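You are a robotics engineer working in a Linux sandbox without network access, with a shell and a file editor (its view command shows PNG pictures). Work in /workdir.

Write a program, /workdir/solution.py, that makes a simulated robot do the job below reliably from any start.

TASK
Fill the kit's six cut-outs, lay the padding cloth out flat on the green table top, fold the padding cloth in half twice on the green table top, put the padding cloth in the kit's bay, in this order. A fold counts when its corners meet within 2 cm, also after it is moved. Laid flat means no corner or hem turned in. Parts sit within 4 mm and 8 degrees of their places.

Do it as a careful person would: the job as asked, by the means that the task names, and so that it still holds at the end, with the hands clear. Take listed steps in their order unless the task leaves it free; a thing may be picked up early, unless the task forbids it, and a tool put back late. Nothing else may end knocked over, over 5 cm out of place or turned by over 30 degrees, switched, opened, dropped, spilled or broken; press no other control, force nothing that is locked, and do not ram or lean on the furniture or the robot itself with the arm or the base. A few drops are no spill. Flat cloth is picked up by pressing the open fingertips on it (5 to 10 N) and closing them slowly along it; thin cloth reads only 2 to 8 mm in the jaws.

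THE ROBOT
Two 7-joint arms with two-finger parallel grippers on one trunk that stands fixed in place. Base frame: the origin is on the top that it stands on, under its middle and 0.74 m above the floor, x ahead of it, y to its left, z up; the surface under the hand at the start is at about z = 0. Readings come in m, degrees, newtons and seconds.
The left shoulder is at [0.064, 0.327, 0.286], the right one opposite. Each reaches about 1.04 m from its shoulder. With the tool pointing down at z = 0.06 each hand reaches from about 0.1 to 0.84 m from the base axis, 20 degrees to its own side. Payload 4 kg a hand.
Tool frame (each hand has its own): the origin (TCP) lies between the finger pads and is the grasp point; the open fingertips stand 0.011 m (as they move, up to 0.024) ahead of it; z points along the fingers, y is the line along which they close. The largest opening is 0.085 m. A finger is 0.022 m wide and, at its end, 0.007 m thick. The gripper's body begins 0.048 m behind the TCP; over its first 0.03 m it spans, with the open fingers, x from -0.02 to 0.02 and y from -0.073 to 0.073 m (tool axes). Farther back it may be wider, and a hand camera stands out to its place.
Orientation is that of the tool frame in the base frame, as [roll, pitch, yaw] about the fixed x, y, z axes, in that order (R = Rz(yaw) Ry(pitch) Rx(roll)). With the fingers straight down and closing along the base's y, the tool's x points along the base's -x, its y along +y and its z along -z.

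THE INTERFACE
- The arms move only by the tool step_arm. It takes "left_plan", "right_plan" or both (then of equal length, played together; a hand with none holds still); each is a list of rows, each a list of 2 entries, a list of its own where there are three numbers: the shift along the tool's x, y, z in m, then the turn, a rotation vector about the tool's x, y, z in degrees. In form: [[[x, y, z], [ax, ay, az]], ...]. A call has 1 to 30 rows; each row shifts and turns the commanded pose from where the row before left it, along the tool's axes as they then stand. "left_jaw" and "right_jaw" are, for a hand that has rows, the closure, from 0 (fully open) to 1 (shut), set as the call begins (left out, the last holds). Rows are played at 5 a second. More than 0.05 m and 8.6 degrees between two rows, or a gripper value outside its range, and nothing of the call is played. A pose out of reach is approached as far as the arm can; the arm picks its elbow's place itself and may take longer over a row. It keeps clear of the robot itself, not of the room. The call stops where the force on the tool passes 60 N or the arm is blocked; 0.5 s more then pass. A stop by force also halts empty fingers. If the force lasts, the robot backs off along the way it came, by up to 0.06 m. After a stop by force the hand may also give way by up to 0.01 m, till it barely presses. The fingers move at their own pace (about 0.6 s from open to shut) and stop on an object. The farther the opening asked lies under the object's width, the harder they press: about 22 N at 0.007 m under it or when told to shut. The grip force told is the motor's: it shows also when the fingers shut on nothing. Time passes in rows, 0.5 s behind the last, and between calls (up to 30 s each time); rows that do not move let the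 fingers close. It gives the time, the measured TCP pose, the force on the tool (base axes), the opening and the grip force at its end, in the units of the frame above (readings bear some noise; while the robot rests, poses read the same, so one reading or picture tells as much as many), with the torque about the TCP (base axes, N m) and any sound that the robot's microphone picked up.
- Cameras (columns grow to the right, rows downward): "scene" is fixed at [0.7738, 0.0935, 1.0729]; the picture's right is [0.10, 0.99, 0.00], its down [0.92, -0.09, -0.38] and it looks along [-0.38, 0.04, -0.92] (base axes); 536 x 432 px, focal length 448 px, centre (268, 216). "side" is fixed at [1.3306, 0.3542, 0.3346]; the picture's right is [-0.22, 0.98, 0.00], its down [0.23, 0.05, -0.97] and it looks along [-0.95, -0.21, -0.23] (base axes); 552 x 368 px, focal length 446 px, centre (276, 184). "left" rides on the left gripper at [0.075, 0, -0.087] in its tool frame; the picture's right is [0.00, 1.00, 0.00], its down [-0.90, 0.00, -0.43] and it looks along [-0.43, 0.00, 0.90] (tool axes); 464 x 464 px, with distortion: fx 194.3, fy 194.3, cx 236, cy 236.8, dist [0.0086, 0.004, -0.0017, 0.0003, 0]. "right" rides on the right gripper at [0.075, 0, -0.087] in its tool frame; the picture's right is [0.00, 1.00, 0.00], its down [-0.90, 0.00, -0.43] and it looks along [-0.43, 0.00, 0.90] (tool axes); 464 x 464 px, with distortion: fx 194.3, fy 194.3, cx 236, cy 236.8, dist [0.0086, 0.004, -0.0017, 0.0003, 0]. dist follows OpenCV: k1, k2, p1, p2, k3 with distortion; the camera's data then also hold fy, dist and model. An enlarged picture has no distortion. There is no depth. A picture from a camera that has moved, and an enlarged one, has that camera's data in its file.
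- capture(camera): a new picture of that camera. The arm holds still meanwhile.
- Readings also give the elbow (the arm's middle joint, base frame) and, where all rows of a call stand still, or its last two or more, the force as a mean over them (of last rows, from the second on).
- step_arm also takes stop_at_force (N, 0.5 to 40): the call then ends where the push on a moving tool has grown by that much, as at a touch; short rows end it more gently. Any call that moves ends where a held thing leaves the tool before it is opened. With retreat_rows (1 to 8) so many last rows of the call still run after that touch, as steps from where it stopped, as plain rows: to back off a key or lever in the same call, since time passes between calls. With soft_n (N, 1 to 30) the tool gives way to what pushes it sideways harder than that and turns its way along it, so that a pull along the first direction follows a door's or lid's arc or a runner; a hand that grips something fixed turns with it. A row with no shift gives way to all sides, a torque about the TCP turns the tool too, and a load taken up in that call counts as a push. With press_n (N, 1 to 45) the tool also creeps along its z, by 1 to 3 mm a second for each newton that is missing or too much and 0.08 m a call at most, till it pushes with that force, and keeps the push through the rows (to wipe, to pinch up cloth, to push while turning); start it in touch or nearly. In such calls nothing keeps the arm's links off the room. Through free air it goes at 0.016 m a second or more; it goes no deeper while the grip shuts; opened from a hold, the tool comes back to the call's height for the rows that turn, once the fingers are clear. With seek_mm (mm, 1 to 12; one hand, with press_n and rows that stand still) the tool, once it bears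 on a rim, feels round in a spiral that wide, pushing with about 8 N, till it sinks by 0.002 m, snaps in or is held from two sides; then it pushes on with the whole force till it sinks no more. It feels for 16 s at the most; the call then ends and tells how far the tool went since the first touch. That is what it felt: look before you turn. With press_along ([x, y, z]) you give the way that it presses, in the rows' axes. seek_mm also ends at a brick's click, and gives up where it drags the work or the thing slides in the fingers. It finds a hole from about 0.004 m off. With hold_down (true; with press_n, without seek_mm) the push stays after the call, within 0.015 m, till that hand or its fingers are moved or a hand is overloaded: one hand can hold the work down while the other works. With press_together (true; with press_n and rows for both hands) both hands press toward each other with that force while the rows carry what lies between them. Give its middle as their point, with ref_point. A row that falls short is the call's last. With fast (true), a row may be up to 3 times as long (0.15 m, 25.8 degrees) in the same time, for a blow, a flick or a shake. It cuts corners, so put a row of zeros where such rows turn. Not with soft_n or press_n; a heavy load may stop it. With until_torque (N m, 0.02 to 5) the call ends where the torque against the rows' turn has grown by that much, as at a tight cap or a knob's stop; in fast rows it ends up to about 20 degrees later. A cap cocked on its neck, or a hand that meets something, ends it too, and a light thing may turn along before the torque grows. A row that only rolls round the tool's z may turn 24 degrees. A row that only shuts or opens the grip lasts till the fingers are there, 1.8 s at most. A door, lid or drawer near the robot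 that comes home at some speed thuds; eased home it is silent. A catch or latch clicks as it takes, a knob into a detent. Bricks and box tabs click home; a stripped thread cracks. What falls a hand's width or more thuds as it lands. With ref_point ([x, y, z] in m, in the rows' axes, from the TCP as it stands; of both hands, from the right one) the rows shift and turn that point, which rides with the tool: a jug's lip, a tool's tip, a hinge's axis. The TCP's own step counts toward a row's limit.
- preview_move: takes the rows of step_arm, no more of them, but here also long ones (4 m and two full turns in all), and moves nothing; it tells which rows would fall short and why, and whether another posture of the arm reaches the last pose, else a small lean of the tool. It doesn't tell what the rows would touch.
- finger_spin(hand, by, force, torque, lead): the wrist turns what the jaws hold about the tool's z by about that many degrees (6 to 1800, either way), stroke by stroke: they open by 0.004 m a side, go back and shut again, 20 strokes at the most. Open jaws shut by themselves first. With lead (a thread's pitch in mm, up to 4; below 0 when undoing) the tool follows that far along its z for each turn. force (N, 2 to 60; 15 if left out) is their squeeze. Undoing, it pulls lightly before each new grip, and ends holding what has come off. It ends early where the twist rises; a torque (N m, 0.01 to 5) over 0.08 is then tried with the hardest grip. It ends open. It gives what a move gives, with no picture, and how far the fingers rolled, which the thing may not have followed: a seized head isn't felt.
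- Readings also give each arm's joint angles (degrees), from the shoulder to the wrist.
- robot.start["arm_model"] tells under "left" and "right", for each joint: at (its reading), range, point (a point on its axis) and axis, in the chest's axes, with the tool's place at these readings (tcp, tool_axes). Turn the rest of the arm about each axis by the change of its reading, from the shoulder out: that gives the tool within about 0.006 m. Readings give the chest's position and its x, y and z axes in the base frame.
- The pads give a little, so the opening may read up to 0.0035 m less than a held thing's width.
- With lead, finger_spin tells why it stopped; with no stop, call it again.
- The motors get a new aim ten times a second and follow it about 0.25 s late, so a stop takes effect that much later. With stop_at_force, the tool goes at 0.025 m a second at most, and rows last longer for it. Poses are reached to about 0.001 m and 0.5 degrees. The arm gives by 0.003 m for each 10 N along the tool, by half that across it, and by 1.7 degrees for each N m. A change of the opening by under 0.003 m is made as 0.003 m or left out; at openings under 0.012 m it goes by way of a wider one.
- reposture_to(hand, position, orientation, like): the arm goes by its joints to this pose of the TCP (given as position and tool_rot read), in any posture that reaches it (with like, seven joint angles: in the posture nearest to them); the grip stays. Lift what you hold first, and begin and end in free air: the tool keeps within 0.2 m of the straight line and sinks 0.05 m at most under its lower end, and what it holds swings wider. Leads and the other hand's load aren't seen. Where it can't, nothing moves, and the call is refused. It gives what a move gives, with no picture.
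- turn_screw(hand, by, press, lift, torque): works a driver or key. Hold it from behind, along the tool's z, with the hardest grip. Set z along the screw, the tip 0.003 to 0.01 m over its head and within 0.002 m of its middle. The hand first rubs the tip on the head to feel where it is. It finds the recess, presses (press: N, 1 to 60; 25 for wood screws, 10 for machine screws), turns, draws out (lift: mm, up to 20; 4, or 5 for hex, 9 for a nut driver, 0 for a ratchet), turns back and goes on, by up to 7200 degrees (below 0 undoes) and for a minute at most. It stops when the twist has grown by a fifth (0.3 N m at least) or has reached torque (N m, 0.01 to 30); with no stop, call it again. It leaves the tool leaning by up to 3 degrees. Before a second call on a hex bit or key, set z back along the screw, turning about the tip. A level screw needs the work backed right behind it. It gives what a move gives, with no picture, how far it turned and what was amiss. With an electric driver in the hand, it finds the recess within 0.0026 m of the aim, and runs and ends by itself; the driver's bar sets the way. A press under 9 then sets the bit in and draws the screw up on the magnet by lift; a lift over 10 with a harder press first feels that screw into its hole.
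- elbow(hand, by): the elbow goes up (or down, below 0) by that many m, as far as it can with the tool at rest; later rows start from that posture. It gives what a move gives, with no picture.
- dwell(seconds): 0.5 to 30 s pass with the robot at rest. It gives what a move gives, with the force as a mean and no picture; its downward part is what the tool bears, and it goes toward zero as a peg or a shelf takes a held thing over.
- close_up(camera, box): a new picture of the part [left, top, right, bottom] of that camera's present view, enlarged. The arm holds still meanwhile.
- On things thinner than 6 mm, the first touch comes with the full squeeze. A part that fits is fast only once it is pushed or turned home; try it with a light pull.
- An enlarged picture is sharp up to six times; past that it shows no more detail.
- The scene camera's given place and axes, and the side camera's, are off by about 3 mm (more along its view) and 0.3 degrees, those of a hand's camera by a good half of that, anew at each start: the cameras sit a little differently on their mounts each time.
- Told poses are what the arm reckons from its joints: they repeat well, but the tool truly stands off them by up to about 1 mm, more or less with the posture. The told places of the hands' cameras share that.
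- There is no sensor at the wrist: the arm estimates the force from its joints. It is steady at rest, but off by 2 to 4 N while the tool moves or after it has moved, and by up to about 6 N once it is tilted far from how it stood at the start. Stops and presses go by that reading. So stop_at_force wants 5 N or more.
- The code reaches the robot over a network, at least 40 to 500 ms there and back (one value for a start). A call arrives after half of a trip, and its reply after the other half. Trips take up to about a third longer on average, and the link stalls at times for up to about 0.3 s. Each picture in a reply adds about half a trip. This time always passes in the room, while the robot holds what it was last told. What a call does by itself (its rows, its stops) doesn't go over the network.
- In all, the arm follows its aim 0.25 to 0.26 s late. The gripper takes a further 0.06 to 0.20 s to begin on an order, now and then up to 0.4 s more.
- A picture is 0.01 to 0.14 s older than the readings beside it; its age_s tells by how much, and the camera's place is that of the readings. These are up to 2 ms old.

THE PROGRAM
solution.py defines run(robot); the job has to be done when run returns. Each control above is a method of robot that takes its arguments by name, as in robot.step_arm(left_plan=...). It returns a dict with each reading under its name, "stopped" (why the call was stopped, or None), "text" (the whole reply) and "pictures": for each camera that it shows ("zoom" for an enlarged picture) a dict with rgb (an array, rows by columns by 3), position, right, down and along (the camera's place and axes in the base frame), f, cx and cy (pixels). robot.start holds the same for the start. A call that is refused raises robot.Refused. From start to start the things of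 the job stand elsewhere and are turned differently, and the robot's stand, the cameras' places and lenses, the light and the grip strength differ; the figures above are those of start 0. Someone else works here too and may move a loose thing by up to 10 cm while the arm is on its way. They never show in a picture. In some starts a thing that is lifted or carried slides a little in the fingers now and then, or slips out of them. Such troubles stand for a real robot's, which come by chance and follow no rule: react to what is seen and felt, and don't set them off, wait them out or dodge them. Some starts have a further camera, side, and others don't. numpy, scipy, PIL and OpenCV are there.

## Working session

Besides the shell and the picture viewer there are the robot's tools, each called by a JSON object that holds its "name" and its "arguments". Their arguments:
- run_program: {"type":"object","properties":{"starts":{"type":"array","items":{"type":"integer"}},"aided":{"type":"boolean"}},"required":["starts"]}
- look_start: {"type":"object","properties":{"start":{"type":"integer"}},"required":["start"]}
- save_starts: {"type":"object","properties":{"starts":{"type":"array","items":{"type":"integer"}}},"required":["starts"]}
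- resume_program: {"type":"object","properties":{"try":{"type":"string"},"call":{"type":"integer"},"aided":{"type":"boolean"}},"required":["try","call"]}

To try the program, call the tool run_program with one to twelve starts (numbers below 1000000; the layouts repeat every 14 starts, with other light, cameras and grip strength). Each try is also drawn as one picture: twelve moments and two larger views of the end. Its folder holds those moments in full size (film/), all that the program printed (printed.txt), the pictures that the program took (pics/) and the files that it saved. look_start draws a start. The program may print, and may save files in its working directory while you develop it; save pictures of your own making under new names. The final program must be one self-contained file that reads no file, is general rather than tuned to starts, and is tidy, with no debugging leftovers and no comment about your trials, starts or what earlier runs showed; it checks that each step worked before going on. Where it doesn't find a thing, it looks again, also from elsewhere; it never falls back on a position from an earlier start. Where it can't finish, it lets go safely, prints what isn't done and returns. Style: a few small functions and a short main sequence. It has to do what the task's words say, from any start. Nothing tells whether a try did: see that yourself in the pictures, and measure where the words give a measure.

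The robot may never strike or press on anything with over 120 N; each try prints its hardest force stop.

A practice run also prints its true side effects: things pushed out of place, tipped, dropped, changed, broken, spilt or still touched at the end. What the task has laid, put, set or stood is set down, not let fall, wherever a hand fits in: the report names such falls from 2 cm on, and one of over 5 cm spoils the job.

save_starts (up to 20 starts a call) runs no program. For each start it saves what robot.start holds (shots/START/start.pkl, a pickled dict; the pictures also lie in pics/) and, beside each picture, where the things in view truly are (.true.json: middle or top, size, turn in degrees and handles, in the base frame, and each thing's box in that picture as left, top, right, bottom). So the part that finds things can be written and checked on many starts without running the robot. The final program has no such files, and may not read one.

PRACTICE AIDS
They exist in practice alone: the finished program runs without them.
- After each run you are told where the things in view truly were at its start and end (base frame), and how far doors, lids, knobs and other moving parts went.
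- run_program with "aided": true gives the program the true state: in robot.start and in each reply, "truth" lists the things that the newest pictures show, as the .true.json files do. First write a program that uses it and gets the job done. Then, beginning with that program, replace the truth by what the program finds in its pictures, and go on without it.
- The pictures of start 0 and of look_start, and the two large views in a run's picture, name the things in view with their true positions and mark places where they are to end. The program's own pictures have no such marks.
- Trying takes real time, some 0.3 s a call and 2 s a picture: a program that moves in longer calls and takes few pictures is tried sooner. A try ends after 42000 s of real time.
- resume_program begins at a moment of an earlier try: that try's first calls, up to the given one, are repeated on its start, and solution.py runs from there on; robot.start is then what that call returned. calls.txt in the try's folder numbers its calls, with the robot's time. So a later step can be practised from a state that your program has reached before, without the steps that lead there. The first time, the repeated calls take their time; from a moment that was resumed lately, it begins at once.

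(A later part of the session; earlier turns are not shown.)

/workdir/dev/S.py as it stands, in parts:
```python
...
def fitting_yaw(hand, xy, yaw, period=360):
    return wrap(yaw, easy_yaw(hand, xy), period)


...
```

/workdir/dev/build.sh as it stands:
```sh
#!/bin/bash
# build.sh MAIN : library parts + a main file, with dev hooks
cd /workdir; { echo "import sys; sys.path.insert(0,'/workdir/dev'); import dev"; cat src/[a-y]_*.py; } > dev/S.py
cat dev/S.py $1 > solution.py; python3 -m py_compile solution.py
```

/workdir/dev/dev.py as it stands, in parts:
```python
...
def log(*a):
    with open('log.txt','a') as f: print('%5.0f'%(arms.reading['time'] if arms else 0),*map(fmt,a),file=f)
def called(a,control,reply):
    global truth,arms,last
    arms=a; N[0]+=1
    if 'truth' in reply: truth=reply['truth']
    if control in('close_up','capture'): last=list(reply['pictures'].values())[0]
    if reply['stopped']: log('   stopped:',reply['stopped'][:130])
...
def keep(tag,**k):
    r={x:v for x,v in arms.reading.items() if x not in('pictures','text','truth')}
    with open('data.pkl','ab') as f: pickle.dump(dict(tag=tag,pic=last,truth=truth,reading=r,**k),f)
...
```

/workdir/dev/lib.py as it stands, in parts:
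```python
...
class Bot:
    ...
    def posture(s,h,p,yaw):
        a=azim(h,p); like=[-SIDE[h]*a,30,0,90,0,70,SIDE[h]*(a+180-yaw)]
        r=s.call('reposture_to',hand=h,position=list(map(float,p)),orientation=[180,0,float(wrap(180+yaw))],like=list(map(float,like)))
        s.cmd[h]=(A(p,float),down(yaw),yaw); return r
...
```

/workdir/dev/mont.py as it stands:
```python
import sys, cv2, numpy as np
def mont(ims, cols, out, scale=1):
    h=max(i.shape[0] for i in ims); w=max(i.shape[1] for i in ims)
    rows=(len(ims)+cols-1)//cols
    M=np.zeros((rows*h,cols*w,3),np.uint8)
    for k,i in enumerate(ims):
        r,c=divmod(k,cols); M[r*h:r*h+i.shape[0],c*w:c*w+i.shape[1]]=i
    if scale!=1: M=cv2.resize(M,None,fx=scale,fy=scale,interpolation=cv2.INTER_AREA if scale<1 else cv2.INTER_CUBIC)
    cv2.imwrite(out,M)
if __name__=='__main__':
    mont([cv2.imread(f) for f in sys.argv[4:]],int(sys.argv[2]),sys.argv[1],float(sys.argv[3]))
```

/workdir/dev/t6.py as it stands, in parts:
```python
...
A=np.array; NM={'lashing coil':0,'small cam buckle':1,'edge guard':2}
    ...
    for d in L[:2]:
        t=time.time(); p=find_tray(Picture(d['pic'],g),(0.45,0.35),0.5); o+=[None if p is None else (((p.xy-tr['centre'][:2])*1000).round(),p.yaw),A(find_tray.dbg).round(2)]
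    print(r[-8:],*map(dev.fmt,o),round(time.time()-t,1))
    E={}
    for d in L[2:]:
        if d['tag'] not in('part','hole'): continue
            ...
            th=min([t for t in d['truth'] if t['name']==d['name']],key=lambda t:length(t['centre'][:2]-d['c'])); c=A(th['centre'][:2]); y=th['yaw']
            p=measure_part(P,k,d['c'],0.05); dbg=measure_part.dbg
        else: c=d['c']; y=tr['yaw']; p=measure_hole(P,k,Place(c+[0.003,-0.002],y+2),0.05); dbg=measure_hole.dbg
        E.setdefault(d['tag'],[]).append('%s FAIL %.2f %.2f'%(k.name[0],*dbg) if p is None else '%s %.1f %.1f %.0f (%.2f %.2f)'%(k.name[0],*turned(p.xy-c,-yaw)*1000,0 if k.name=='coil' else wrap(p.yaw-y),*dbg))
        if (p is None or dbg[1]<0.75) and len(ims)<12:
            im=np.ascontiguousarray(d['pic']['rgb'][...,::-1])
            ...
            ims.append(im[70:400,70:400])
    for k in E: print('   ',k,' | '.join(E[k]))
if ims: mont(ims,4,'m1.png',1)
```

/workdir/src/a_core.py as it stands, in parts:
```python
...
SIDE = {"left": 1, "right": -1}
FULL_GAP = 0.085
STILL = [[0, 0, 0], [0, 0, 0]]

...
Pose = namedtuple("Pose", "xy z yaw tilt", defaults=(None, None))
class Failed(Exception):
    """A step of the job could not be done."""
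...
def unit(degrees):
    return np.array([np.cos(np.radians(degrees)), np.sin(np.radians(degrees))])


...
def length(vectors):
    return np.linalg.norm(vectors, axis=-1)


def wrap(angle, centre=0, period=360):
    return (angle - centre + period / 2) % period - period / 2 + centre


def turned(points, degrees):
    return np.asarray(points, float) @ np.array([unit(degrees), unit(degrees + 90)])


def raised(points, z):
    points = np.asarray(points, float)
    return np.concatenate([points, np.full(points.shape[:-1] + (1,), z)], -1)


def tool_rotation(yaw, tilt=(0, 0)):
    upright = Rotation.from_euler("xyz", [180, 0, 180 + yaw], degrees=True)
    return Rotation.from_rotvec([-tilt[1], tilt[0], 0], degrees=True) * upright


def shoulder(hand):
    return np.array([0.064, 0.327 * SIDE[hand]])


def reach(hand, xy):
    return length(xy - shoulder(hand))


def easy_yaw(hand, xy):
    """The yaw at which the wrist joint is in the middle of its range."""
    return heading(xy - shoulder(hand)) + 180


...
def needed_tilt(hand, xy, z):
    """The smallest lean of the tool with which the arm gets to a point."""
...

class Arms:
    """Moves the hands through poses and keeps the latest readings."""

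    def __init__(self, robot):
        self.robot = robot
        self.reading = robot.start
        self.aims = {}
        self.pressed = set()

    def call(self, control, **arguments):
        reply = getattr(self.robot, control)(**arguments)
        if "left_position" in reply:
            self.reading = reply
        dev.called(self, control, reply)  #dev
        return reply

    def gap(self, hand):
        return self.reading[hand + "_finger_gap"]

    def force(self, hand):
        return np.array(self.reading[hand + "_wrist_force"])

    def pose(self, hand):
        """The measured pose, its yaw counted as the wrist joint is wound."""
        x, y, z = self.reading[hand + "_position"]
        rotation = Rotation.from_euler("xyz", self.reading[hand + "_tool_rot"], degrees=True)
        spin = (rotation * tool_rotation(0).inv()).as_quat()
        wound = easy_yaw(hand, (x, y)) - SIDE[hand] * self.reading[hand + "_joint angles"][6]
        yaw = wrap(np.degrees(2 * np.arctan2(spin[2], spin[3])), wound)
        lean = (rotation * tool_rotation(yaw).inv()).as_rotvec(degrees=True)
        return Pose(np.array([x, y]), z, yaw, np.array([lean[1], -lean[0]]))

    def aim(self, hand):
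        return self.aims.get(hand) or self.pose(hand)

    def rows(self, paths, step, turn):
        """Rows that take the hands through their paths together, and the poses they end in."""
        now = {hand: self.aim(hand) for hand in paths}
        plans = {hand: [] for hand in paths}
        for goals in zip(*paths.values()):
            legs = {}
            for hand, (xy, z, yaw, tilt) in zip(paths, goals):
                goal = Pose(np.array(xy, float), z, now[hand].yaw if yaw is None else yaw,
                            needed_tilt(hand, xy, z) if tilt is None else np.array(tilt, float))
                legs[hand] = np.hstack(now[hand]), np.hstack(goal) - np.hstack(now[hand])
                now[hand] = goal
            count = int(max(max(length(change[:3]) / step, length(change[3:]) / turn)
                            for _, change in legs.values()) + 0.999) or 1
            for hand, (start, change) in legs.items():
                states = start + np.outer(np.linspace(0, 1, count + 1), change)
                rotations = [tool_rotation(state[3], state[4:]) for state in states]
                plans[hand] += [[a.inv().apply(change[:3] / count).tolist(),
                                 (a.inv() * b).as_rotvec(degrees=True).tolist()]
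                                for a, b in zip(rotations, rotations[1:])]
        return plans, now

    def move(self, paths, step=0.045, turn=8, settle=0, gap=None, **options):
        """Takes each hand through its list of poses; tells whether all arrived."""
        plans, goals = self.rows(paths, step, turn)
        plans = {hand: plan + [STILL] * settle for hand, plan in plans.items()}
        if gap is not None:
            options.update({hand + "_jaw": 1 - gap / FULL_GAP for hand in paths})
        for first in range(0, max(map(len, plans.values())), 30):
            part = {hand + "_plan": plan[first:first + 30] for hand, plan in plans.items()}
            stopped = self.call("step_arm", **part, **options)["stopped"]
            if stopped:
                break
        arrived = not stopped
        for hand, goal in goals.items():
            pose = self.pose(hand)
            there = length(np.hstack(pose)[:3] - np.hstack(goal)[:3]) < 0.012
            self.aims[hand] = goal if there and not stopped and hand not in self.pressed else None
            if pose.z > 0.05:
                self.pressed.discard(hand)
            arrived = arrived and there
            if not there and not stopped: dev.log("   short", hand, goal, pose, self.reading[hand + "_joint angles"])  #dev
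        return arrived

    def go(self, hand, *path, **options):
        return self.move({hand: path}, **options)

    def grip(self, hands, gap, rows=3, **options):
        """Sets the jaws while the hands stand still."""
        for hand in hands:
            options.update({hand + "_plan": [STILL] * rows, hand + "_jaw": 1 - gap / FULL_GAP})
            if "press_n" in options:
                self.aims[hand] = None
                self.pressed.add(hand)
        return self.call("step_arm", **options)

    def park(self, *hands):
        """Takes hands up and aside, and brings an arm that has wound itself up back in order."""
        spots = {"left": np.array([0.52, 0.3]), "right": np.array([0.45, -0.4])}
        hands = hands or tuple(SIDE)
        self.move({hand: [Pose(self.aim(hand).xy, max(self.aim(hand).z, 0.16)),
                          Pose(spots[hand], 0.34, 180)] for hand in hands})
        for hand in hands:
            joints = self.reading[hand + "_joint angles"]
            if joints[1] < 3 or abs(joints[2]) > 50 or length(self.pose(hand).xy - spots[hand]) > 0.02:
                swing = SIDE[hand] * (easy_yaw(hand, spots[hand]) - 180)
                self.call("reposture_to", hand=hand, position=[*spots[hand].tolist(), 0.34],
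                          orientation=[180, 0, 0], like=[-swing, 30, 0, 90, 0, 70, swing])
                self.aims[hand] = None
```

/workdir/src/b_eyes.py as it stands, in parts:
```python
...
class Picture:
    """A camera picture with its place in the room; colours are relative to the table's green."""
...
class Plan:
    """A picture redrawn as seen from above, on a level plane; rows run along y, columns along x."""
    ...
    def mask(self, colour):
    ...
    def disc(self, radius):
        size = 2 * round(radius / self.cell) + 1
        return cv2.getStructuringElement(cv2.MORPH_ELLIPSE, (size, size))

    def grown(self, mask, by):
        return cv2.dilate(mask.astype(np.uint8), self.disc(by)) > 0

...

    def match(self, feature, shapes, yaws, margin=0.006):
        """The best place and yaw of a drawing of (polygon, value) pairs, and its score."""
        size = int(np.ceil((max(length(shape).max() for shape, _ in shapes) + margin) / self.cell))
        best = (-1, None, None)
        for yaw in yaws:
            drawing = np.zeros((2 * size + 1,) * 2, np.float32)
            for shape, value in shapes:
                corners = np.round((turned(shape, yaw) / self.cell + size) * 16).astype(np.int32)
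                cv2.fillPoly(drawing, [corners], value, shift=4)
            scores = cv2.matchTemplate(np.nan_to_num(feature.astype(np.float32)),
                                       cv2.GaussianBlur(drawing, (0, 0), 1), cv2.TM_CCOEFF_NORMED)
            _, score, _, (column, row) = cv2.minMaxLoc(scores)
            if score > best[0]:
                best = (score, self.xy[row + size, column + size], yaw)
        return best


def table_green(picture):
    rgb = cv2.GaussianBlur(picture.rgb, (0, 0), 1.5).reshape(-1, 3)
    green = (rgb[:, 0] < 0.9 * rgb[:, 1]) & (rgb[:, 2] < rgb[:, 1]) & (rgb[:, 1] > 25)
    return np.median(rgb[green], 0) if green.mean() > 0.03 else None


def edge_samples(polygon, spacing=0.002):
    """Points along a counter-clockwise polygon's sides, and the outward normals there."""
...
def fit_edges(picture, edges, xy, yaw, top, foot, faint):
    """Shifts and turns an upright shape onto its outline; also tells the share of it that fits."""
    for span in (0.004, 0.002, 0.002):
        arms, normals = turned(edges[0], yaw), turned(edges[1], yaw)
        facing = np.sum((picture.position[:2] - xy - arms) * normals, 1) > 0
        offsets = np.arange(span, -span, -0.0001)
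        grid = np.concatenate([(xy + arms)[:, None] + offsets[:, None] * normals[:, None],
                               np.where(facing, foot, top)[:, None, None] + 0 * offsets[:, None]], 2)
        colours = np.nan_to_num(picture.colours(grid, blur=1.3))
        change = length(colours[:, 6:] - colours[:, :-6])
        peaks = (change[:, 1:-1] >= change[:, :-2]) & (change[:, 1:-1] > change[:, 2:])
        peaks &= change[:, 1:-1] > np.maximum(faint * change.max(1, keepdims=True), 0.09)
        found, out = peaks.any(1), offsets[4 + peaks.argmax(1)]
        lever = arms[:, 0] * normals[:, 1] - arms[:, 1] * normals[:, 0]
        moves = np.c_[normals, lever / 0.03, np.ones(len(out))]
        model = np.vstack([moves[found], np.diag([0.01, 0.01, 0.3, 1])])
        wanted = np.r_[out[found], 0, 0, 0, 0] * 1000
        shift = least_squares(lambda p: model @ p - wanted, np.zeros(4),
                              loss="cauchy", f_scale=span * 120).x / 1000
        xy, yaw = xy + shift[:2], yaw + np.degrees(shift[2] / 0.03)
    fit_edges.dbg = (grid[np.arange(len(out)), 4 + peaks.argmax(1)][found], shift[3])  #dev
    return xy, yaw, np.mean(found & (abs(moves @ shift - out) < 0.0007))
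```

View /workdir/dev/m1.png

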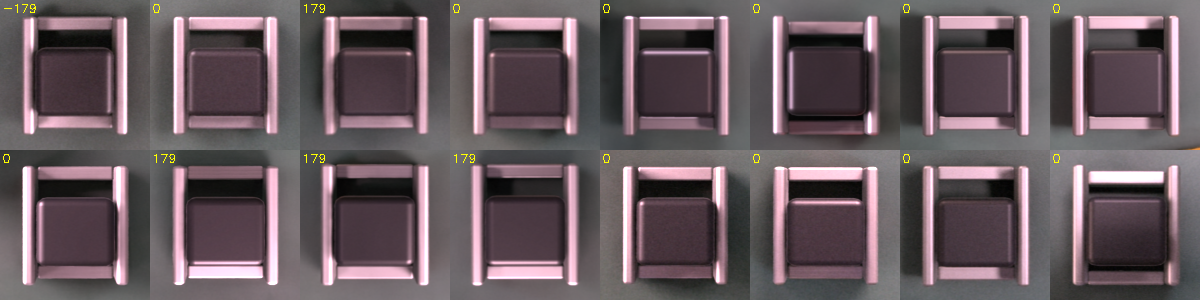

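```bash
cd /workdir/src && python3 - <<'E'
import re
s=open('a_core.py').read()
i=s.index('class Arms:')
s=s[:i]+'''class Arms:
    """Moves the hands through poses and keeps the latest readings."""

    def __init__(self, robot):
        self.robot = robot
        self.reading = robot.start

    def call(self, control, **arguments):
        reply = getattr(self.robot, control)(**arguments)
        if "left_position" in reply:
            self.reading = reply
        dev.called(self, control, reply)  #dev
        return reply

    def gap(self, hand):
        return self.reading[hand + "_finger_gap"]

    def force(self, hand):
        return np.array(self.reading[hand + "_wrist_force"])

    def pose(self, hand):
        """The measured pose, its yaw counted as the wrist joint is wound."""
        x, y, z = self.reading[hand + "_position"]
        rotation = Rotation.from_euler("xyz", self.reading[hand + "_tool_rot"], degrees=True)
        spin = (rotation * tool_rotation(0).inv()).as_quat()
        wound = easy_yaw(hand, (x, y)) - SIDE[hand] * self.reading[hand + "_joint angles"][6]
        yaw = wrap(np.degrees(2 * np.arctan2(spin[2], spin[3])), wound)
        lean = (rotation * tool_rotation(yaw).inv()).as_rotvec(degrees=True)
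        return Pose(np.array([x, y]), z, yaw, np.array([lean[1], -lean[0]]))

    def rows(self, paths, step, turn):
        """Rows that take the hands through their lists of poses together."""
        now = {hand: np.hstack(self.pose(hand)) for hand in paths}
        plans = {hand + "_plan": [] for hand in paths}
        for poses in zip(*paths.values()):
            goals = {hand: np.hstack([xy, z, now[hand][3] if yaw is None else yaw,
                                      needed_tilt(hand, xy, z) if tilt is None else tilt])
                     for hand, (xy, z, yaw, tilt) in zip(paths, poses)}
            changes = np.array([goals[hand] - now[hand] for hand in paths])
            count = 1 + int(max(length(changes[:, :3]).max() / step, length(changes[:, 3:]).max() / turn))
            for hand, change in zip(paths, changes):
                rotations = [tool_rotation(state[3], state[4:])
                             for state in np.linspace(now[hand], goals[hand], count + 1)]
                plans[hand + "_plan"] += [[a.inv().apply(change[:3] / count).tolist(),
                                           (a.inv() * b).as_rotvec(degrees=True).tolist()]
                                          for a, b in zip(rotations, rotations[1:])]
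            now = goals
        return plans

    def move(self, paths, step=0.045, turn=8, settle=0, gap=None, **options):
        """Takes each hand through its list of poses; tells whether all arrived."""
        plans = {name: plan + [STILL] * settle for name, plan in self.rows(paths, step, turn).items()}
        if gap is not None:
            options.update({hand + "_jaw": 1 - gap / FULL_GAP for hand in paths})
        for first in range(0, max(map(len, plans.values())), 30):
            part = {name: plan[first:first + 30] for name, plan in plans.items()}
            if self.call("step_arm", **part, **options)["stopped"]:
                return False
        dev.short(self, paths)  #dev
        return all(length(np.hstack(self.pose(hand))[:3] - np.hstack(path[-1][:2])) < 0.014
                   for hand, path in paths.items())

    def go(self, hand, *path, **options):
        return self.move({hand: path}, **options)

    def can(self, paths):
        """Whether the hands would get through their poses."""
        reply = self.call("preview_move", **self.rows(paths, 0.3, 60))
        dev.log("preview", reply["text"][:150])  #dev
        return not any("fall short" in key for key in reply)

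    def grip(self, hands, gap, rows=3, **options):
        """Sets the jaws while the hands stand still."""
        for hand in hands:
            options.update({hand + "_plan": [STILL] * rows, hand + "_jaw": 1 - gap / FULL_GAP})
        return self.call("step_arm", **options)

    def rise(self, hands, z, **options):
        poses = {hand: self.pose(hand) for hand in hands}
        return self.move({hand: [Pose(pose.xy, max(pose.z, z))] for hand, pose in poses.items()}, **options)

    def park(self, *hands):
        """Takes hands up and aside, and unwinds an arm that is in an awkward posture."""
        for hand in hands:
            spot, pose = PARKING[hand], self.pose(hand)
            outside = shoulder(hand) - max(reach(hand, pose.xy), 0.46) * unit(easy_yaw(hand, pose.xy))
            if length(pose.xy - spot) > 0.01:
                self.go(hand, Pose(pose.xy, max(pose.z, 0.13)), Pose(outside, max(pose.z, 0.3)),
                        Pose(spot, 0.36, 180))
            joints = self.reading[hand + "_joint angles"]
            if joints[1] < 3 or abs(joints[2]) > 50 or length(self.pose(hand).xy - spot) > 0.02:
                dev.log("reposture", hand, joints)  #dev
                swing = SIDE[hand] * (easy_yaw(hand, spot) - 180)
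                self.call("reposture_to", hand=hand, position=[*spot.tolist(), 0.36],
                          orientation=[180, 0, 0], like=[-swing, 30, 0, 90, 0, 70, swing])
'''
s=s.replace('''FULL_GAP = 0.085
''','''PARKING = {"left": np.array([0.55, 0.5]), "right": np.array([0.55, -0.42])}
FULL_GAP = 0.085
''')
open('a_core.py','w').write(s)

s=open('b_eyes.py').read()
i=s.index('    def match('); j=s.index('def table_green')
s=s[:i]+'''    def matches(self, feature, shapes, yaws, margin=0.002):
        """Yields the score, place and yaw of each match of some (polygon, value) pairs, best first."""
        radius = max(length(shape).max() for shape, _ in shapes)
        size = int(np.ceil((radius + margin) / self.cell))
        feature = np.nan_to_num(feature.astype(np.float32))
        feature += np.float32(0.01) * (np.indices(feature.shape).sum(0) % 2)
        best, best_yaw = -1, 0
        for yaw in yaws:
            drawing = np.zeros((2 * size + 1,) * 2, np.float32)
            for shape, value in shapes:
                corners = np.round((turned(shape, yaw) / self.cell + size) * 16).astype(np.int32)
                cv2.fillPoly(drawing, [corners], value, shift=4)
            scores = cv2.matchTemplate(feature, cv2.GaussianBlur(drawing, (0, 0), 1), cv2.TM_CCOEFF_NORMED)
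            best, best_yaw = np.maximum(best, scores), np.where(scores > best, yaw, best_yaw)
        places = self.xy[size:-size, size:-size]
        while True:
            cell = np.unravel_index(best.argmax(), best.shape)
            yield best[cell], places[cell], best_yaw[cell]
            best[length(places - places[cell]) < 1.5 * radius] = -1

    def within(self, polygon):
        corners = np.round((polygon - self.xy[0, 0]) / self.cell).astype(np.int32)
        return cv2.fillPoly(np.zeros(self.seen.shape, np.uint8), [corners], 1) > 0


class Rig(Arms):
    """The arms together with the cameras on their hands."""

    def __init__(self, robot):
        super().__init__(robot)
        self.green = {}
        self.sideways = {hand: 0.0 for hand in SIDE}

    def picture(self, hand, point=None, radius=None):
        """A hand camera's whole view, or an enlargement of what lies round a point."""
        pose = self.pose(hand)
        rotation = tool_rotation(pose.yaw, pose.tilt)
        if point is None:
            data = self.call("capture", camera=hand)["pictures"][hand]
        else:
            x, y, z = rotation.inv().apply(point - raised(pose.xy, pose.z)) - (0.075, 0, -0.087)
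            scale = 194.3 / max(0.903 * z - 0.43 * x, 0.05)
            middle = np.clip((236, 236.8) + scale * np.array([y, -0.903 * x - 0.43 * z]), 20, 444)
            frame = np.clip([*middle - scale * radius, *middle + scale * radius], 0, 464)
            data = self.call("close_up", camera=hand, box=frame.tolist())["pictures"]["zoom"]
        picture = Picture(data, self.green.get(hand, 1.0))
        picture.position -= rotation.apply([0, self.sideways[hand], 0])
        return picture

    def look(self, hand, point, yaw, radius, above=0.072, aside=0.055):
        """Brings a hand's camera over a point and takes an enlarged picture of it."""
        there = Pose(point[:2] + aside * unit(yaw), point[2] + above, yaw)
        if length(np.hstack(self.pose(hand))[:4] - np.hstack(there[:3])) > 0.002:
            self.go(hand, there, settle=1)
        return self.picture(hand, point, radius)

    def calibrate(self, hand):
        """Learns how a camera sees the table's green, and how far it sits off the jaws' middle."""
        green = table_green(self.picture(hand))
        if green is None:
            return False
        self.green[hand], pose = green, self.pose(hand)
        rotation, tcp = tool_rotation(pose.yaw, pose.tilt), raised(pose.xy, pose.z)
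        across, along = np.meshgrid(np.arange(-200, 201) * 0.0001, np.linspace(-0.005, 0.02, 25))
        fingers = tcp + rotation.apply(np.c_[np.full(across.size, 0.011), across.ravel(), along.ravel()])
        colours = self.picture(hand, fingers.mean(0), 0.025).colours(fingers.reshape(*across.shape, 3), 2)
        edges = np.minimum(length(np.diff(colours, axis=1)), 0.05) ** 2
        mirrored = sum(np.convolve(row, row) for row in edges)
        self.sideways[hand] += (mirrored[299:500].argmax() - 100) * 0.00005
        dev.log("calibrated", hand, green, self.sideways)  #dev
        return True


'''+s[j:]
s=s.replace('''    for span in (0.004, 0.002, 0.002):
        arms, normals = turned(edges[0], yaw), turned(edges[1], yaw)
''','''    for span in (0.004, 0.0022, 0.0022):
        arms, normals = turned(edges[0], yaw), turned(edges[1], yaw)
''').replace('''    fit_edges.dbg = (grid[np.arange(len(out)), 4 + peaks.argmax(1)][found], shift[3])  #dev
''','')
open('b_eyes.py','w').write(s)
E
cat > c_kit.py <<'E'


# ---------------------------------------------------------------- the kit and its parts

def circle(radius):
    return radius * unit(np.arange(0, 360, 10)).T


def box(x0, x1, y0, y1):
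    return np.array([[x0, y0], [x1, y0], [x1, y1], [x0, y1]])


def angle_shape(size, thickness):
    low, high, inner = -size / 2, size / 2, thickness - size / 2
    return np.array([[low, low], [high, low], [high, inner], [inner, inner], [inner, high], [low, high]])


def plate_edges():
    """The outer sides and the ends of a buckle's two side plates."""
    sides = [((0.017 * s, y), (s, 0)) for s in (1, -1) for y in np.linspace(-0.02, 0.02, 13)]
    ends = [((x * s, 0.024 * e), (0, e))
            for s in (1, -1) for e in (1, -1) for x in (0.0149, 0.0153, 0.0157)]
    return tuple(np.array(column, float) for column in zip(*sides + ends))


Place = namedtuple("Place", "xy yaw")
Kind = namedtuple("Kind", "name colour drawing edges top foot width grip_z grasps hole slot")
COIL = Kind(
    name="coil", colour="orange", drawing=[(circle(0.027), 1), (circle(0.004), 0)],
    edges=edge_samples(circle(0.004)), top=0.025, foot=0.025, width=0.055, grip_z=0.029,
    grasps=[Place((0, 0), 90), Place((0, 0), 270)], hole=circle(0.0287), slot=-0.0664)
BUCKLE = Kind(
    name="buckle", colour="silver",
    drawing=[(box(-0.017, 0.017, -0.023, 0.023), 0.7), (box(-0.013, 0.013, -0.011, 0.017), -0.5),
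             (box(-0.013, 0.013, -0.017, -0.011), -1.5)],
    edges=plate_edges(), top=0.016, foot=0.004, width=0.034, grip_z=0.031,
    grasps=[Place((0, 0), 90), Place((0, 0), 270)], hole=box(-0.018, 0.018, -0.025, 0.025), slot=0.0065)
GUARD = Kind(
    name="guard", colour="red", drawing=[(angle_shape(0.04, 0.005), 1)],
    edges=edge_samples(angle_shape(0.04, 0.005)), top=0.035, foot=0.0, width=0.005, grip_z=0.0375,
    grasps=[Place((-0.0175, 0.005), 90), Place((-0.0175, 0.005), 270),
            Place((0.005, -0.0175), 0), Place((0.005, -0.0175), 180)],
    hole=angle_shape(0.042, 0.007), slot=0.0752)
KINDS = (COIL, BUCKLE, GUARD)
ROWS = (-0.1405, -0.0718)
TRAY, BAY_MIDDLE = box(-0.115, 0.115, -0.185, 0.185), (0, 0.076)
FOAM_TOP, HOLE_FLOOR, BAY_FLOOR, CARRY_Z = 0.024, 0.016, 0.004, 0.096
VIEWS = (Pose((0.52, 0.14), 0.33, 180), Pose((0.42, 0.02), 0.3, 90), Pose((0.53, 0.42), 0.35, 215),
         Pose((0.5, 0.2), 0.3, 270), Pose((0.38, -0.12), 0.3, 150), Pose((0.68, 0.3), 0.3, 150))


def views(rig):
    """Yields pictures of the table from one viewpoint after another."""
    for view in VIEWS:
        pose = rig.pose("left")
        rig.go("left", Pose(pose.xy, max(pose.z, 0.13)), view, gap=0.0)
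        if "left" in rig.green or rig.calibrate("left"):
            yield rig.picture("left")


def find_tray(rig):
    """The tray's place, from the pattern of cut-outs in its foam and the blue bay beside them."""
    middle = np.array([0, np.mean(ROWS)])
    foam = [(box(-0.108, 0.108, -0.072, 0.076), 0.6)]
    foam += [(kind.hole + (kind.slot, row) - middle, -1) for kind in KINDS for row in ROWS]
    for picture in views(rig):
        plan = Plan(picture, (0.45, 0.3), 0.55, 0.003, FOAM_TOP)
        score, xy, yaw = next(plan.matches(np.clip(plan.light, -1, 0.5), foam, range(0, 360, 3)))
        bay = length(plan.xy - xy - turned(BAY_MIDDLE - middle, yaw)) < 0.07
        dev.log("tray", score, xy - turned(middle, yaw), yaw)  #dev
        if score > 0.4 and plan.mask("blue")[bay].sum() > 0.4 * bay.sum():
            return Place(xy - turned(middle, yaw), yaw)
    raise Failed("the kit's tray was not found")


def in_tray(tray, xy):
    return bool(np.all(abs(turned(xy - tray.xy, -tray.yaw)) < TRAY.max(0)))


def ground(tray, xy):
    """The height of what a loose part would stand on at a place."""
    if not in_tray(tray, xy):
        return 0.0
    return FOAM_TOP if turned(xy - tray.xy, -tray.yaw)[1] < -0.028 else BAY_FLOOR


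def slot_place(tray, kind, row):
    return Place(tray.xy + turned((kind.slot, row), tray.yaw), tray.yaw)


def part_matches(plan, kind, step):
    feature = np.clip(plan.light, -1.5, 0.7) if kind is BUCKLE else plan.mask(kind.colour)
    return plan.matches(feature, kind.drawing, [0] if kind is COIL else range(0, 360, step))


def spot_parts(picture, kind, tray):
    """Rough places of what look like loose parts of a kind, the likeliest first."""
    plan = Plan(picture, (0.4, 0.15), 0.5, 0.002, kind.top * 0.8)
    table = plan.mask("green") | plan.mask("yellow")
    slots = np.array([slot_place(tray, each, row).xy for each in KINDS for row in ROWS])
    spots = []
    for score, xy, _ in itertools.islice(part_matches(plan, kind, 15), 25):
        ring = abs(length(plan.xy - xy) - 0.048) < 0.012
        lies_free = table[ring].mean() > 0.55 or in_tray(tray, xy) and length(slots - xy).min() > 0.018
        if score > 0.35 and lies_free and table[length(plan.xy - xy) < 0.02].mean() < 0.8:
            spots.append((score - 0.2 * in_tray(tray, xy), xy))
    spot_parts.dbg = sorted(spots, key=lambda spot: -spot[0])  #dev
    return [xy for _, xy in sorted(spots, key=lambda spot: -spot[0])]


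def measure_part(picture, kind, guess, radius, base):
    """The exact place of an upright part near a guess, or None."""
    score, xy, yaw = next(part_matches(Plan(picture, guess, radius, 0.001, base + kind.top), kind, 4))
    xy, yaw, share = fit_edges(picture, kind.edges, xy, yaw, base + kind.top, base + kind.foot, 0.35)
    measure_part.dbg = score, share  #dev
    return Place(xy, yaw) if score > 0.5 and share > 0.55 else None


def measure_hole(picture, kind, guess, radius):
    """An empty cut-out's exact place, or None."""
    plan = Plan(picture, guess.xy, radius, 0.001, FOAM_TOP)
    score, xy, yaw = next(plan.matches(plan.light, [(kind.hole, -1)], guess.yaw + np.arange(-6, 7, 2)))
    xy, yaw, share = fit_edges(picture, edge_samples(kind.hole), xy, yaw, FOAM_TOP, FOAM_TOP, 0.1)
    measure_hole.dbg = score, share  #dev
    return Place(xy, guess.yaw if kind is COIL else yaw) if score > 0.6 and share > 0.5 else None
E
cd /workdir; cat >> dev/dev.py <<'E'
def short(a,paths):
    for h,p in paths.items():
        q=a.pose(h); e=np.linalg.norm(np.hstack(q)[:3]-np.hstack(p[-1][:2]))
        if e>0.0135: log('   short',h,e,np.hstack(p[-1][:2]),p[-1].yaw,'at',np.hstack(q),a.reading[h+'_joint angles'])
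E
dev/build.sh dev/x1.py; cd dev; python3 - <<'E'
s=open('t6.py').read()
s=s.replace("t=time.time(); p=find_tray(Picture(d['pic'],g),(0.45,0.35),0.5); o+=[None if p is None else (((p.xy-tr['centre'][:2])*1000).round(),p.yaw),A(find_tray.dbg).round(2)]",
"""t=time.time()
        for n,k in NM.items():
            spot_parts(Picture(d['pic'],g),KINDS[k],Place(A(tr['centre'][:2]),tr['yaw'])); X=A([t['centre'][:2] for e in L[:2] for t in e['truth'] if t['name']==n]); o+=[KINDS[k].name[0]+':']+['%.2f%s'%(s,'' if length(X-xy).min()<0.02 else '!') for s,xy in spot_parts.dbg[:5]]
        o+=['||']""")
s=s.replace("measure_part(P,k,d['c'],0.05)","measure_part(P,k,d['c'],0.05,0)").replace("if (p is None or dbg[1]<0.75) and len(ims)<12:","if 0:").replace("for k in E: print","for k in list(E)[:1]: print")
open('t6.py','w').write(s)
E
python3 t6.py
```

```text
0_start1 c: 0.87 0.85 b: 0.79 0.79 0.65! 0.61! 0.49! g: 0.87 0.64 || c: 0.82 0.81 b: 0.77 0.70 0.66! 0.58! 0.51! g: 0.59 0.49! || 1.4
    part c 1.3 1.7 0 (0.90 1.00) | c 1.1 2.1 0 (0.90 1.00) | b 0.5 1.0 0 (0.81 0.92) | b 2.3 1.5 -0 (0.76 1.00)
_start10 c: 0.85 0.76 b: 0.69 0.64 0.60! 0.58! 0.48! g: 0.71 0.37! || c: 0.73 b: 0.72 0.61 0.52! 0.47! 0.46! g: 0.63 0.53! 0.48 0.36! || 1.4
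    part c 2.1 2.3 0 (0.89 1.00) | b 2.5 3.0 -0 (0.72 0.97) | b 2.5 2.2 -0 (0.72 0.87) | g 1.7 2.8 -0 (0.88 0.74) | g 4.1 2.4 -1 (0.90 0.97)
_start11 c: 0.84 0.82 b: 0.74! 0.72 0.71 0.64! 0.55! g: 0.86 0.70 || c: 0.78 0.73 b: 0.71 0.63 0.58! 0.52! 0.51! g: 0.65 0.60 0.47! 0.43! 0.40! || 1.5
    part c -1.1 -1.5 0 (0.92 1.00) | c -1.4 -1.5 0 (0.93 1.00) | b -2.2 0.4 0 (0.69 1.00) | b -0.9 -0.6 -1 (0.65 1.00) | g -1.9 -0.6 -0 (0.84 0.97) | g -1.5 -0.5 -1 (0.85 0.99)
_start13 c: 0.88 0.81 b: 0.63 0.61! 0.60! 0.59! 0.58 g: 0.85 0.76 || c: 0.86 0.80 b: 0.73 0.65 0.64! 0.62! 0.59! g: 0.65 0.58 0.47! 0.46! 0.44! || 1.5
    part c -0.0 -0.9 0 (0.93 1.00) | b -0.8 -0.2 -0 (0.65 0.97) | b -0.7 -0.6 0 (0.60 1.00) | g 0.6 -0.7 -0 (0.86 0.97) | g 0.1 0.9 -0 (0.92 0.97)
0_start3 c: 0.87 0.77 b: 0.68! 0.57! 0.54! 0.52! 0.38! g: 0.83 0.79 || c: 0.81 b: 0.69! 0.68 0.57 0.54! 0.48! g: 0.67 0.59 0.47! || 1.4
    part c -0.0 -1.8 0 (0.91 1.00) | g -0.7 0.4 0 (0.90 0.93) | g -0.2 -2.0 0 (0.92 1.00)
0_start5 c: 0.85 0.78 b: 0.75 0.60! 0.59 0.48! 0.48! g: 0.75 0.63 0.43! || c: 0.71 0.70 b: 0.66 0.64! 0.63 0.54! 0.48! g: 0.59! 0.49! 0.43! || 1.5
    part c -0.6 -0.9 0 (0.91 1.00) | c -0.5 -1.4 0 (0.91 1.00) | b 0.5 -0.3 -1 (0.70 1.00) | b 0.5 -2.0 -1 (0.78 0.92) | g -0.6 -0.7 -1 (0.84 0.96)
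0_start6 c: 0.85 0.85 b: 0.76 0.61! 0.57! 0.50! 0.48! g: 0.63 0.46! || c: 0.81 0.80 b: 0.84 0.70 0.68! 0.53! 0.52! g: 0.57 0.42! || 1.5
    part c -0.1 -0.1 0 (0.90 1.00) | c -0.0 -0.8 0 (0.91 1.00)
0_start7 c: 0.87 0.86 b: 0.80 0.78 0.58! 0.52! 0.51! g: 0.78 0.76 || c: 0.79 0.70 b: 0.73 0.68 0.56! 0.50! 0.44! g: 0.61 0.55 0.46! 0.42! 0.41! || 1.5
    part c -0.9 0.9 0 (0.94 1.00) | c -1.7 0.5 0 (0.94 1.00) | b -1.5 0.6 -0 (0.78 0.95) | b -1.4 -0.5 0 (0.80 0.97) | g -1.6 -0.5 -1 (0.92 1.00) | g -2.1 0.8 -0 (0.92 0.97)
0_start8 c: 0.86 0.86 b: 0.75 0.60 0.51! 0.28! g: 0.88 0.85 || c: 0.74 0.72 b: 0.64 0.64 0.54! 0.52! 0.49! g: 0.63 0.63 0.48! 0.48! || 1.5
    part c 0.6 -2.0 0 (0.89 1.00) | c -0.2 -2.0 0 (0.89 1.00) | b -0.6 -0.5 -0 (0.63 0.92) | b -0.7 -2.3 0 (0.74 1.00) | g 1.0 -0.7 0 (0.91 0.91) | g 0.9 -1.1 0 (0.91 1.00)
0_start9 c: 0.85 0.80 b: 0.72 0.70! 0.68 0.54! 0.53! g: 0.80 0.73 || c: 0.79 0.68 b: 0.74! 0.72 0.59! 0.56! 0.54! g: 0.65 0.53 0.41! || 1.5
    part c -0.7 -0.3 0 (0.93 1.00) | c -0.3 0.6 0 (0.93 1.00) | b 0.4 -0.4 0 (0.68 1.00) | b -0.6 -0.4 180 (0.67 0.97) | g 1.4 -0.4 1 (0.91 1.00) | g -1.1 0.1 -0 (0.92 0.95)
```

```bash
cd /workdir && python3 - <<'E'
s=open('src/c_kit.py').read()
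s=s.replace('''    measure_part.dbg = score, share  #dev
''','''    measure_part.dbg = score, share  #dev
    if kind is BUCKLE:  # the black gap beside the cam tells its two ends apart
        across = np.linspace((-0.009, -0.0145), (0.009, -0.0145), 9)
        ends = picture.colours(raised(xy + turned([across, -across], yaw), base + kind.top))
        yaw += 180 * (ends[0].mean() > ends[1].mean())
''')
s=s.replace('''    spots = []
    for score''','''    other = np.any([plan.mask(colour) for colour in ("orange", "red", "yellow") if colour != kind.colour], 0)
    spots = []
    for score''')
s=s.replace('''        ring = abs(length(plan.xy - xy) - 0.048) < 0.012
''','''        distance = length(plan.xy - xy)
        core, ring = distance < 0.02, abs(distance - 0.048) < 0.012
''').replace('''table[length(plan.xy - xy) < 0.02].mean() < 0.8:''','''table[core].mean() < 0.8 and (kind is GUARD or other[core].mean() < 0.12):''')
open('src/c_kit.py','w').write(s)
s=open('dev/t6.py').read()
s=s.replace("'' if length(X-xy).min()<0.02 else '!')","'' if length(X-xy).min()<0.03 else '!%.2f,%.2f'%tuple(xy))").replace("dbg[:5]","dbg[:4]").replace("for k in list(E)[:1]: print('   ',k,' | '.join(E[k]))","print('    ',[e.split()[3] for e in E['part'] if e[0]=='b'])")
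open('dev/t6.py','w').write(s)
E
dev/build.sh dev/x1.py; cd dev; python3 t6.py
```

```text
0_start1 c: 0.87 0.85 b: 0.79 0.79 0.35!0.54,0.50 0.32!0.67,0.37 g: 0.87 0.64 || c: 0.82 0.81 b: 0.77 0.70 0.47!0.28,0.21 0.39!0.41,0.36 g: 0.59 0.49!0.56,0.10 || 1.3
     ['0', '-0']
_start10 c: 0.85 0.76 b: 0.69 0.64 0.48!0.26,-0.15 0.47!0.28,-0.07 g: 0.71 0.37!0.17,0.14 || c: 0.73 b: 0.72 0.61 0.47!0.28,0.21 0.46!0.25,0.13 g: 0.63 0.53 0.48 0.36!0.26,-0.05 || 1.3
     ['-0', '-0']
_start11 c: 0.84 0.82 b: 0.72 0.71 0.47!0.28,-0.07 0.34!0.54,0.51 g: 0.86 0.70 || c: 0.78 0.73 b: 0.71 0.63 0.38!0.41,0.37 0.38!0.55,0.50 g: 0.65 0.60 0.47!0.53,0.07 0.43!0.39,0.15 || 1.3
     ['0', '-1']
_start13 c: 0.88 0.81 b: 0.63 0.58 0.49!0.57,0.42 0.46!0.53,0.56 g: 0.85 0.76 || c: 0.86 0.80 b: 0.73 0.65 g: 0.65 0.58 0.47!0.52,0.08 0.46!0.58,0.08 || 1.2
     ['-0', '0']
0_start3 c: 0.87 0.77 b: 0.38!0.35,0.56 0.38!0.42,0.56 0.28!0.42,0.50 0.28!0.35,0.50 g: 0.83 0.79 || c: 0.81 b: 0.68 0.57 0.30!0.36,0.49 0.29!0.43,0.49 g: 0.67 0.59 0.47!0.47,0.14 || 1.3
     []
0_start5 c: 0.85 0.78 b: 0.75 0.59 g: 0.75 0.63 0.43!0.23,0.08 || c: 0.71 0.70 b: 0.66 0.63 0.48!0.27,0.15 0.47!0.28,0.22 g: 0.59 0.49!0.21,0.08 0.43 || 1.3
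     ['-1', '-1']
0_start6 c: 0.85 0.85 b: 0.76 0.48!0.34,0.32 0.37!0.36,0.56 0.28!0.35,0.49 g: 0.63 0.46!0.26,0.16 || c: 0.81 0.80 b: 0.84 0.70 0.37!0.35,0.55 0.33!0.12,0.45 g: 0.57 0.42!0.28,0.36 || 1.3
     []
0_start7 c: 0.87 0.86 b: 0.80 0.78 0.52!0.25,-0.15 0.32!0.54,0.51 g: 0.78 0.76 || c: 0.79 0.70 b: 0.73 0.68 0.44!0.71,0.20 0.42!0.66,0.25 g: 0.61 0.55 0.46!0.46,0.22 0.42!0.44,0.07 || 1.2
     ['-0', '0']
0_start8 c: 0.86 0.86 b: 0.75 0.60 0.28!0.61,0.23 g: 0.88 0.85 || c: 0.74 0.72 b: 0.64 0.64 0.49!0.29,0.22 0.34!0.54,0.50 g: 0.63 0.63 0.48!0.49,0.17 0.48!0.57,0.14 || 1.2
     ['-0', '0']
0_start9 c: 0.85 0.80 b: 0.72 0.68 0.46!0.05,-0.03 0.32!0.67,0.38 g: 0.80 0.73 || c: 0.79 0.68 b: 0.74 0.72 0.50!0.53,0.62 0.37!0.55,0.50 g: 0.65 0.53 0.41!0.49,0.01 || 1.2
     ['0', '-0']
```

```bash
cd /workdir && python3 - <<'E'
s=open('src/c_kit.py').read()
i=s.index('def spot_parts'); j=s.index('def measure_part')
s=s[:i]+'''def spot_parts(picture, kind, tray):
    """Yields the score and rough place of whatever looks like a loose part of a kind."""
    plan = Plan(picture, (0.4, 0.15), 0.5, 0.002, kind.top * 0.8)
    table = plan.mask("green") | plan.mask("yellow")
    foreign = np.any([plan.mask(each) for each in ("orange", "red", "yellow") if each != kind.colour], 0)
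    slots = np.array([slot_place(tray, each, row).xy for each in KINDS for row in ROWS])
    for score, xy, _ in itertools.islice(part_matches(plan, kind, 15), 25):
        distance = length(plan.xy - xy)
        core, ring = distance < 0.02, abs(distance - 0.048) < 0.012
        if score < 0.35 or table[core].mean() > 0.8 or kind is BUCKLE and foreign[core].mean() > 0.12:
            continue
        if in_tray(tray, xy):
            if length(slots - xy).min() > 0.018:
                yield score - (0.25 if kind is BUCKLE else 0), xy
        elif table[ring].mean() > 0.5:
            yield score, xy


def loose_parts(rig, kind, tray):
    """Yields places to try for a loose part, each with its picture; doubtful ones come last."""
    doubtful = []
    for picture in views(rig):
        for score, xy in spot_parts(picture, kind, tray):
            if score > 0.55:
                yield xy, picture
            else:
                doubtful.append((score, xy, picture))
    for _, xy, picture in sorted(doubtful, key=lambda spot: -spot[0])[:8]:
        yield xy, picture


def free_spot(picture, near):
    """A bare place on the table that both hands get to."""
    plan = Plan(picture, (0.4, 0.1), 0.4, 0.004)
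    bare = cv2.morphologyEx(plan.mask("green").astype(np.uint8), cv2.MORPH_CLOSE, plan.disc(0.004))
    room = cv2.distanceTransform(bare, cv2.DIST_L2, 5) * plan.cell
    room *= (abs(reach("left", plan.xy) - 0.47) < 0.15) & (abs(reach("right", plan.xy) - 0.5) < 0.17)
    if room.max() < 0.045:
        raise Failed("there is no bare place on the table to set a part down")
    merit = np.minimum(room, 0.07) - 0.03 * length(plan.xy - near)
    return plan.xy.reshape(-1, 2)[merit.argmax()]


'''+s[j:]
open('src/c_kit.py','w').write(s)
E
cat > src/d_fill.py <<'E'


# ---------------------------------------------------------------- filling the cut-outs

def opening(kind):
    return kind.width + 0.02


def strain(hand, xy, yaw):
    """A cost that grows as a yaw nears the end of the wrist's range."""
    turn = abs(wrap(yaw - easy_yaw(hand, xy)))
    return turn / 100 + max(turn - 125, 0) / 5 + max(turn - 155, 0) * 3


def choose_grasp(rig, hand, picture, kind, part, base, slot):
    """The grasp with most room for fingers and wrist: TCP pose, grasp, whether cloth is in its way."""
    plan = Plan(picture, part.xy, 0.06, 0.001, base + 0.012)
    own = plan.grown(plan.within(part.xy + turned(kind.drawing[0][0], part.yaw)), 0.008)
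    clutter, cloth = plan.seen & ~own & ~plan.mask("green"), plan.mask("yellow")
    cloth = cv2.morphologyEx(cloth.astype(np.uint8), cv2.MORPH_OPEN, plan.disc(0.002)) > 0
    span = opening(kind) / 2 + 0.009
    options = []
    for yaw, grasp in itertools.product(range(0, 180, 15) if kind is COIL else [part.yaw], kind.grasps):
        xy = part.xy + turned(grasp.xy, yaw)
        pose = Pose(xy, base + kind.grip_z, fitting_yaw(hand, xy, yaw + grasp.yaw))
        swept = plan.within(xy + turned(box(-0.014, 0.014, -span, span), pose.yaw))
        cost = clutter[swept].sum() / 20 + cloth[swept].sum() / 2 + strain(hand, xy, pose.yaw)
        cost += strain(hand, slot.xy, slot.yaw + grasp.yaw) if hand == "left" else 0
        options.append((cost, pose, grasp, cloth[swept].sum() > 20))
    options.sort(key=lambda option: option[0])
    near_body = min(reach(each, part.xy) for each in SIDE) < 0.24 or length(part.xy) < 0.22
    for _, pose, grasp, covered in options[:8]:
        if not near_body or rig.can({hand: [pose._replace(z=CARRY_Z), pose]}):
            return pose, grasp, covered
    raise Failed(f"a {kind.name} lies where the hand cannot get at it")


def study(rig, hand, kind, xy, base, slot):
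    """Looks at a part until the hand has measured it from the yaw at which it will take it."""
    yaw, radius = fitting_yaw(hand, xy, rig.pose(hand).yaw), 0.08
    yaw = np.clip(yaw, easy_yaw(hand, xy) - 60, easy_yaw(hand, xy) + 60)
    for _ in range(5):
        picture = rig.look(hand, raised(xy, base + kind.top), yaw, radius, aside=0.055 * (hand == "left"))
        part = measure_part(picture, kind, xy, radius, base)
        dev.log("  study", hand, kind.name, xy, yaw, part, measure_part.dbg); dev.keep("part", name=kind.name, c=xy)  #dev
        if part is None:
            return None
        pose, grasp, covered = choose_grasp(rig, hand, picture, kind, part, base, slot)
        if radius < 0.08 and length(part.xy - xy) < 0.005 and abs(pose.yaw - yaw) < 16:
            break
        xy, yaw, radius = part.xy, pose.yaw, 0.058
    return part, pose, grasp, covered


def take(rig, hand, kind, part, pose, base):
    """Takes a part up; gives how far along the fingers' width it sits off the TCP, or None."""
    rig.go(hand, pose._replace(z=rig.pose(hand).z), pose._replace(z=base + kind.top + 0.038), gap=opening(kind))
    again = measure_part(rig.picture(hand, raised(part.xy, base + kind.top), 0.06), kind, part.xy, 0.06, base)
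    dev.log("  again", None if again is None else (again.xy - part.xy) * 1000, measure_part.dbg); dev.keep("again", name=kind.name, c=part.xy)  #dev
    if again and length(again.xy - part.xy) > 0.008:
        return None
    if rig.go(hand, pose, step=0.005, stop_at_force=8):
        along = (pose.xy - rig.pose(hand).xy) @ unit(pose.yaw)
        rig.grip([hand], 0)
        dev.log("  grip", rig.gap(hand), along * 1000, dev.inhand(rig, hand))  #dev
        if abs(rig.gap(hand) - kind.width) < 0.0035 and rig.rise([hand], CARRY_Z + base):
            return along
    rig.grip([hand], opening(kind))
    rig.rise([hand], CARRY_Z + base)
    return None


def holds(rig, hand, kind):
    return abs(rig.gap(hand) - kind.width) < 0.0035


def set_down(rig, hand, kind, xy):
    """Stands the held part on a bare place of the table."""
    yaw = np.clip(rig.pose(hand).yaw, easy_yaw(hand, xy) - 120, easy_yaw(hand, xy) + 120)
    rig.go(hand, Pose(xy, rig.pose(hand).z, yaw), Pose(xy, kind.grip_z + 0.02))
    if holds(rig, hand, kind):
        rig.go(hand, Pose(xy, kind.grip_z - 0.002), step=0.004, stop_at_force=6)
    rig.grip([hand], opening(kind))
    rig.rise([hand], CARRY_Z)


def insert(rig, kind, grasp, along, hole):
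    """Lowers the held part into a cut-out, feels for it if it meets the rim, and lets go."""
    yaw = fitting_yaw("left", hole.xy, hole.yaw + grasp.yaw)
    seat = Pose(hole.xy + turned(grasp.xy, hole.yaw) - along * unit(yaw), HOLE_FLOOR + kind.grip_z, yaw)
    rig.go("left", seat._replace(z=CARRY_Z), seat._replace(z=seat.z + 0.022))
    if holds(rig, "left", kind):
        rig.go("left", seat._replace(z=seat.z + 0.015))
        dev.log("  above", turned(rig.pose("left").xy - seat.xy, -yaw) * 1000, rig.pose("left").yaw - yaw, dev.inhand(rig, "left"))  #dev
        rig.go("left", seat._replace(z=seat.z - 0.003), step=0.002, stop_at_force=6)
        dev.log("  in", (rig.pose("left").z - seat.z) * 1000)  #dev
        if rig.pose("left").z > seat.z + 0.004:
            reply = rig.grip(["left"], 0, press_n=8, seek_mm=4)
            dev.log("  SEEK", (rig.pose("left").z - seat.z) * 1000, turned(rig.pose("left").xy - seat.xy, -yaw) * 1000, reply["text"][:260])  #dev
    rig.grip(["left"], kind.width + 0.012)
    rig.rise(["left"], CARRY_Z + 0.01)


def misfit(rig, kind, hole):
    """None if a part sits in the cut-out, else where to look for the part."""
    top = raised(hole.xy, HOLE_FLOOR + kind.top)
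    picture = rig.look("left", top, rig.pose("left").yaw, 0.05)
    part = measure_part(picture, kind, hole.xy, 0.05, HOLE_FLOOR)
    dev.log("  seated", None if part is None else (turned(part.xy - hole.xy, -hole.yaw) * 1000, wrap(part.yaw - hole.yaw)), measure_part.dbg, dev.nearest(hole.xy)); dev.keep("seated", name=kind.name, c=hole.xy)  #dev
    if part and length(part.xy - hole.xy) < 0.0022 and (kind is COIL or abs(wrap(part.yaw - hole.yaw, 0, 180)) < 5):
        return None
    return part.xy if part else hole.xy


def fill(rig, tray, kind, row):
    """Puts a part of a kind into its cut-out in a row; gives the tray's place as last seen."""
    stray = None
    for _ in range(8):
        slot = slot_place(tray, kind, row)
        for xy, picture in loose_parts(rig, kind, tray):
            spare = free_spot(picture, xy)
            xy, stray = xy if stray is None else stray, None
            base, hand = ground(tray, xy), "left" if reach("left", xy) > 0.275 else "right"
            if hand == "right":
                rig.park("left")
                rig.go("right", Pose(spare, 0.3, 200), gap=0.0)
                if "right" not in rig.green:
                    rig.calibrate("right")
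            found = study(rig, hand, kind, xy, base, slot)
            if found:
                break
            rig.park(*{hand} - {"left"})
        else:
            raise Failed(f"no loose {kind.name} was found")
        part, pose, grasp, covered = found
        if covered: dev.log("COVERED")  #dev
        along = take(rig, hand, kind, part, pose, base)
        if along is not None and (hand == "right" or base == FOAM_TOP):
            set_down(rig, hand, kind, spare)
        elif along is not None:
            picture = rig.look(hand, raised(slot.xy, FOAM_TOP), fitting_yaw(hand, slot.xy, slot.yaw + grasp.yaw), 0.058)
            if not holds(rig, hand, kind):
                continue
            hole = measure_hole(picture, kind, slot, 0.058)
            dev.log("  hole", None if hole is None else ((hole.xy - slot.xy) * 1000, hole.yaw), measure_hole.dbg); dev.keep("hole", name=kind.name, c=slot.xy)  #dev
            if hole is None:
                set_down(rig, hand, kind, spare)
                tray = find_tray(rig)
                continue
            insert(rig, kind, grasp, along, hole)
            stray = misfit(rig, kind, hole)
            if stray is None:
                return tray
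        rig.park(*{hand} - {"left"})
    raise Failed(f"a {kind.name} could not be seated")
E
cat >> dev/dev.py <<'E'
PARTS=('lashing coil','small cam buckle','edge guard')
def nearest(xy):
    L=[t for t in truth or [] if t['name'] in PARTS]
    if not L: return None
    t=min(L,key=lambda t:np.linalg.norm(np.array(t['centre'][:2])-xy)); return t['centre'],t['yaw'],t['tilt']
def inhand(rig,h):
    p=rig.pose(h); t=nearest(p.xy)
    if t is None: return None
    d=np.array(t[0][:2])-p.xy; y=np.radians(p.yaw); return np.round(1000*np.array([d@[np.cos(y),np.sin(y)],d@[-np.sin(y),np.cos(y)],p.z-t[0][2]]),1),t[2]
E
cat > dev/x2.py <<'E'

def run(robot):
    rig=Rig(robot); rig.park('right','left')
    try:
        tray=find_tray(rig)
        for kind in KINDS:
            for row in ROWS:
                dev.log('FILL',kind.name,row); tray=fill(rig,tray,kind,row)
        rig.park('left'); dev.log('DONE calls',dev.N)
    except Failed as e: dev.log('FAILED',e)
    dev.log('real',dev.time.time()-dev.T0)
E
dev/build.sh dev/x2.py
```

```text
(no output)
```

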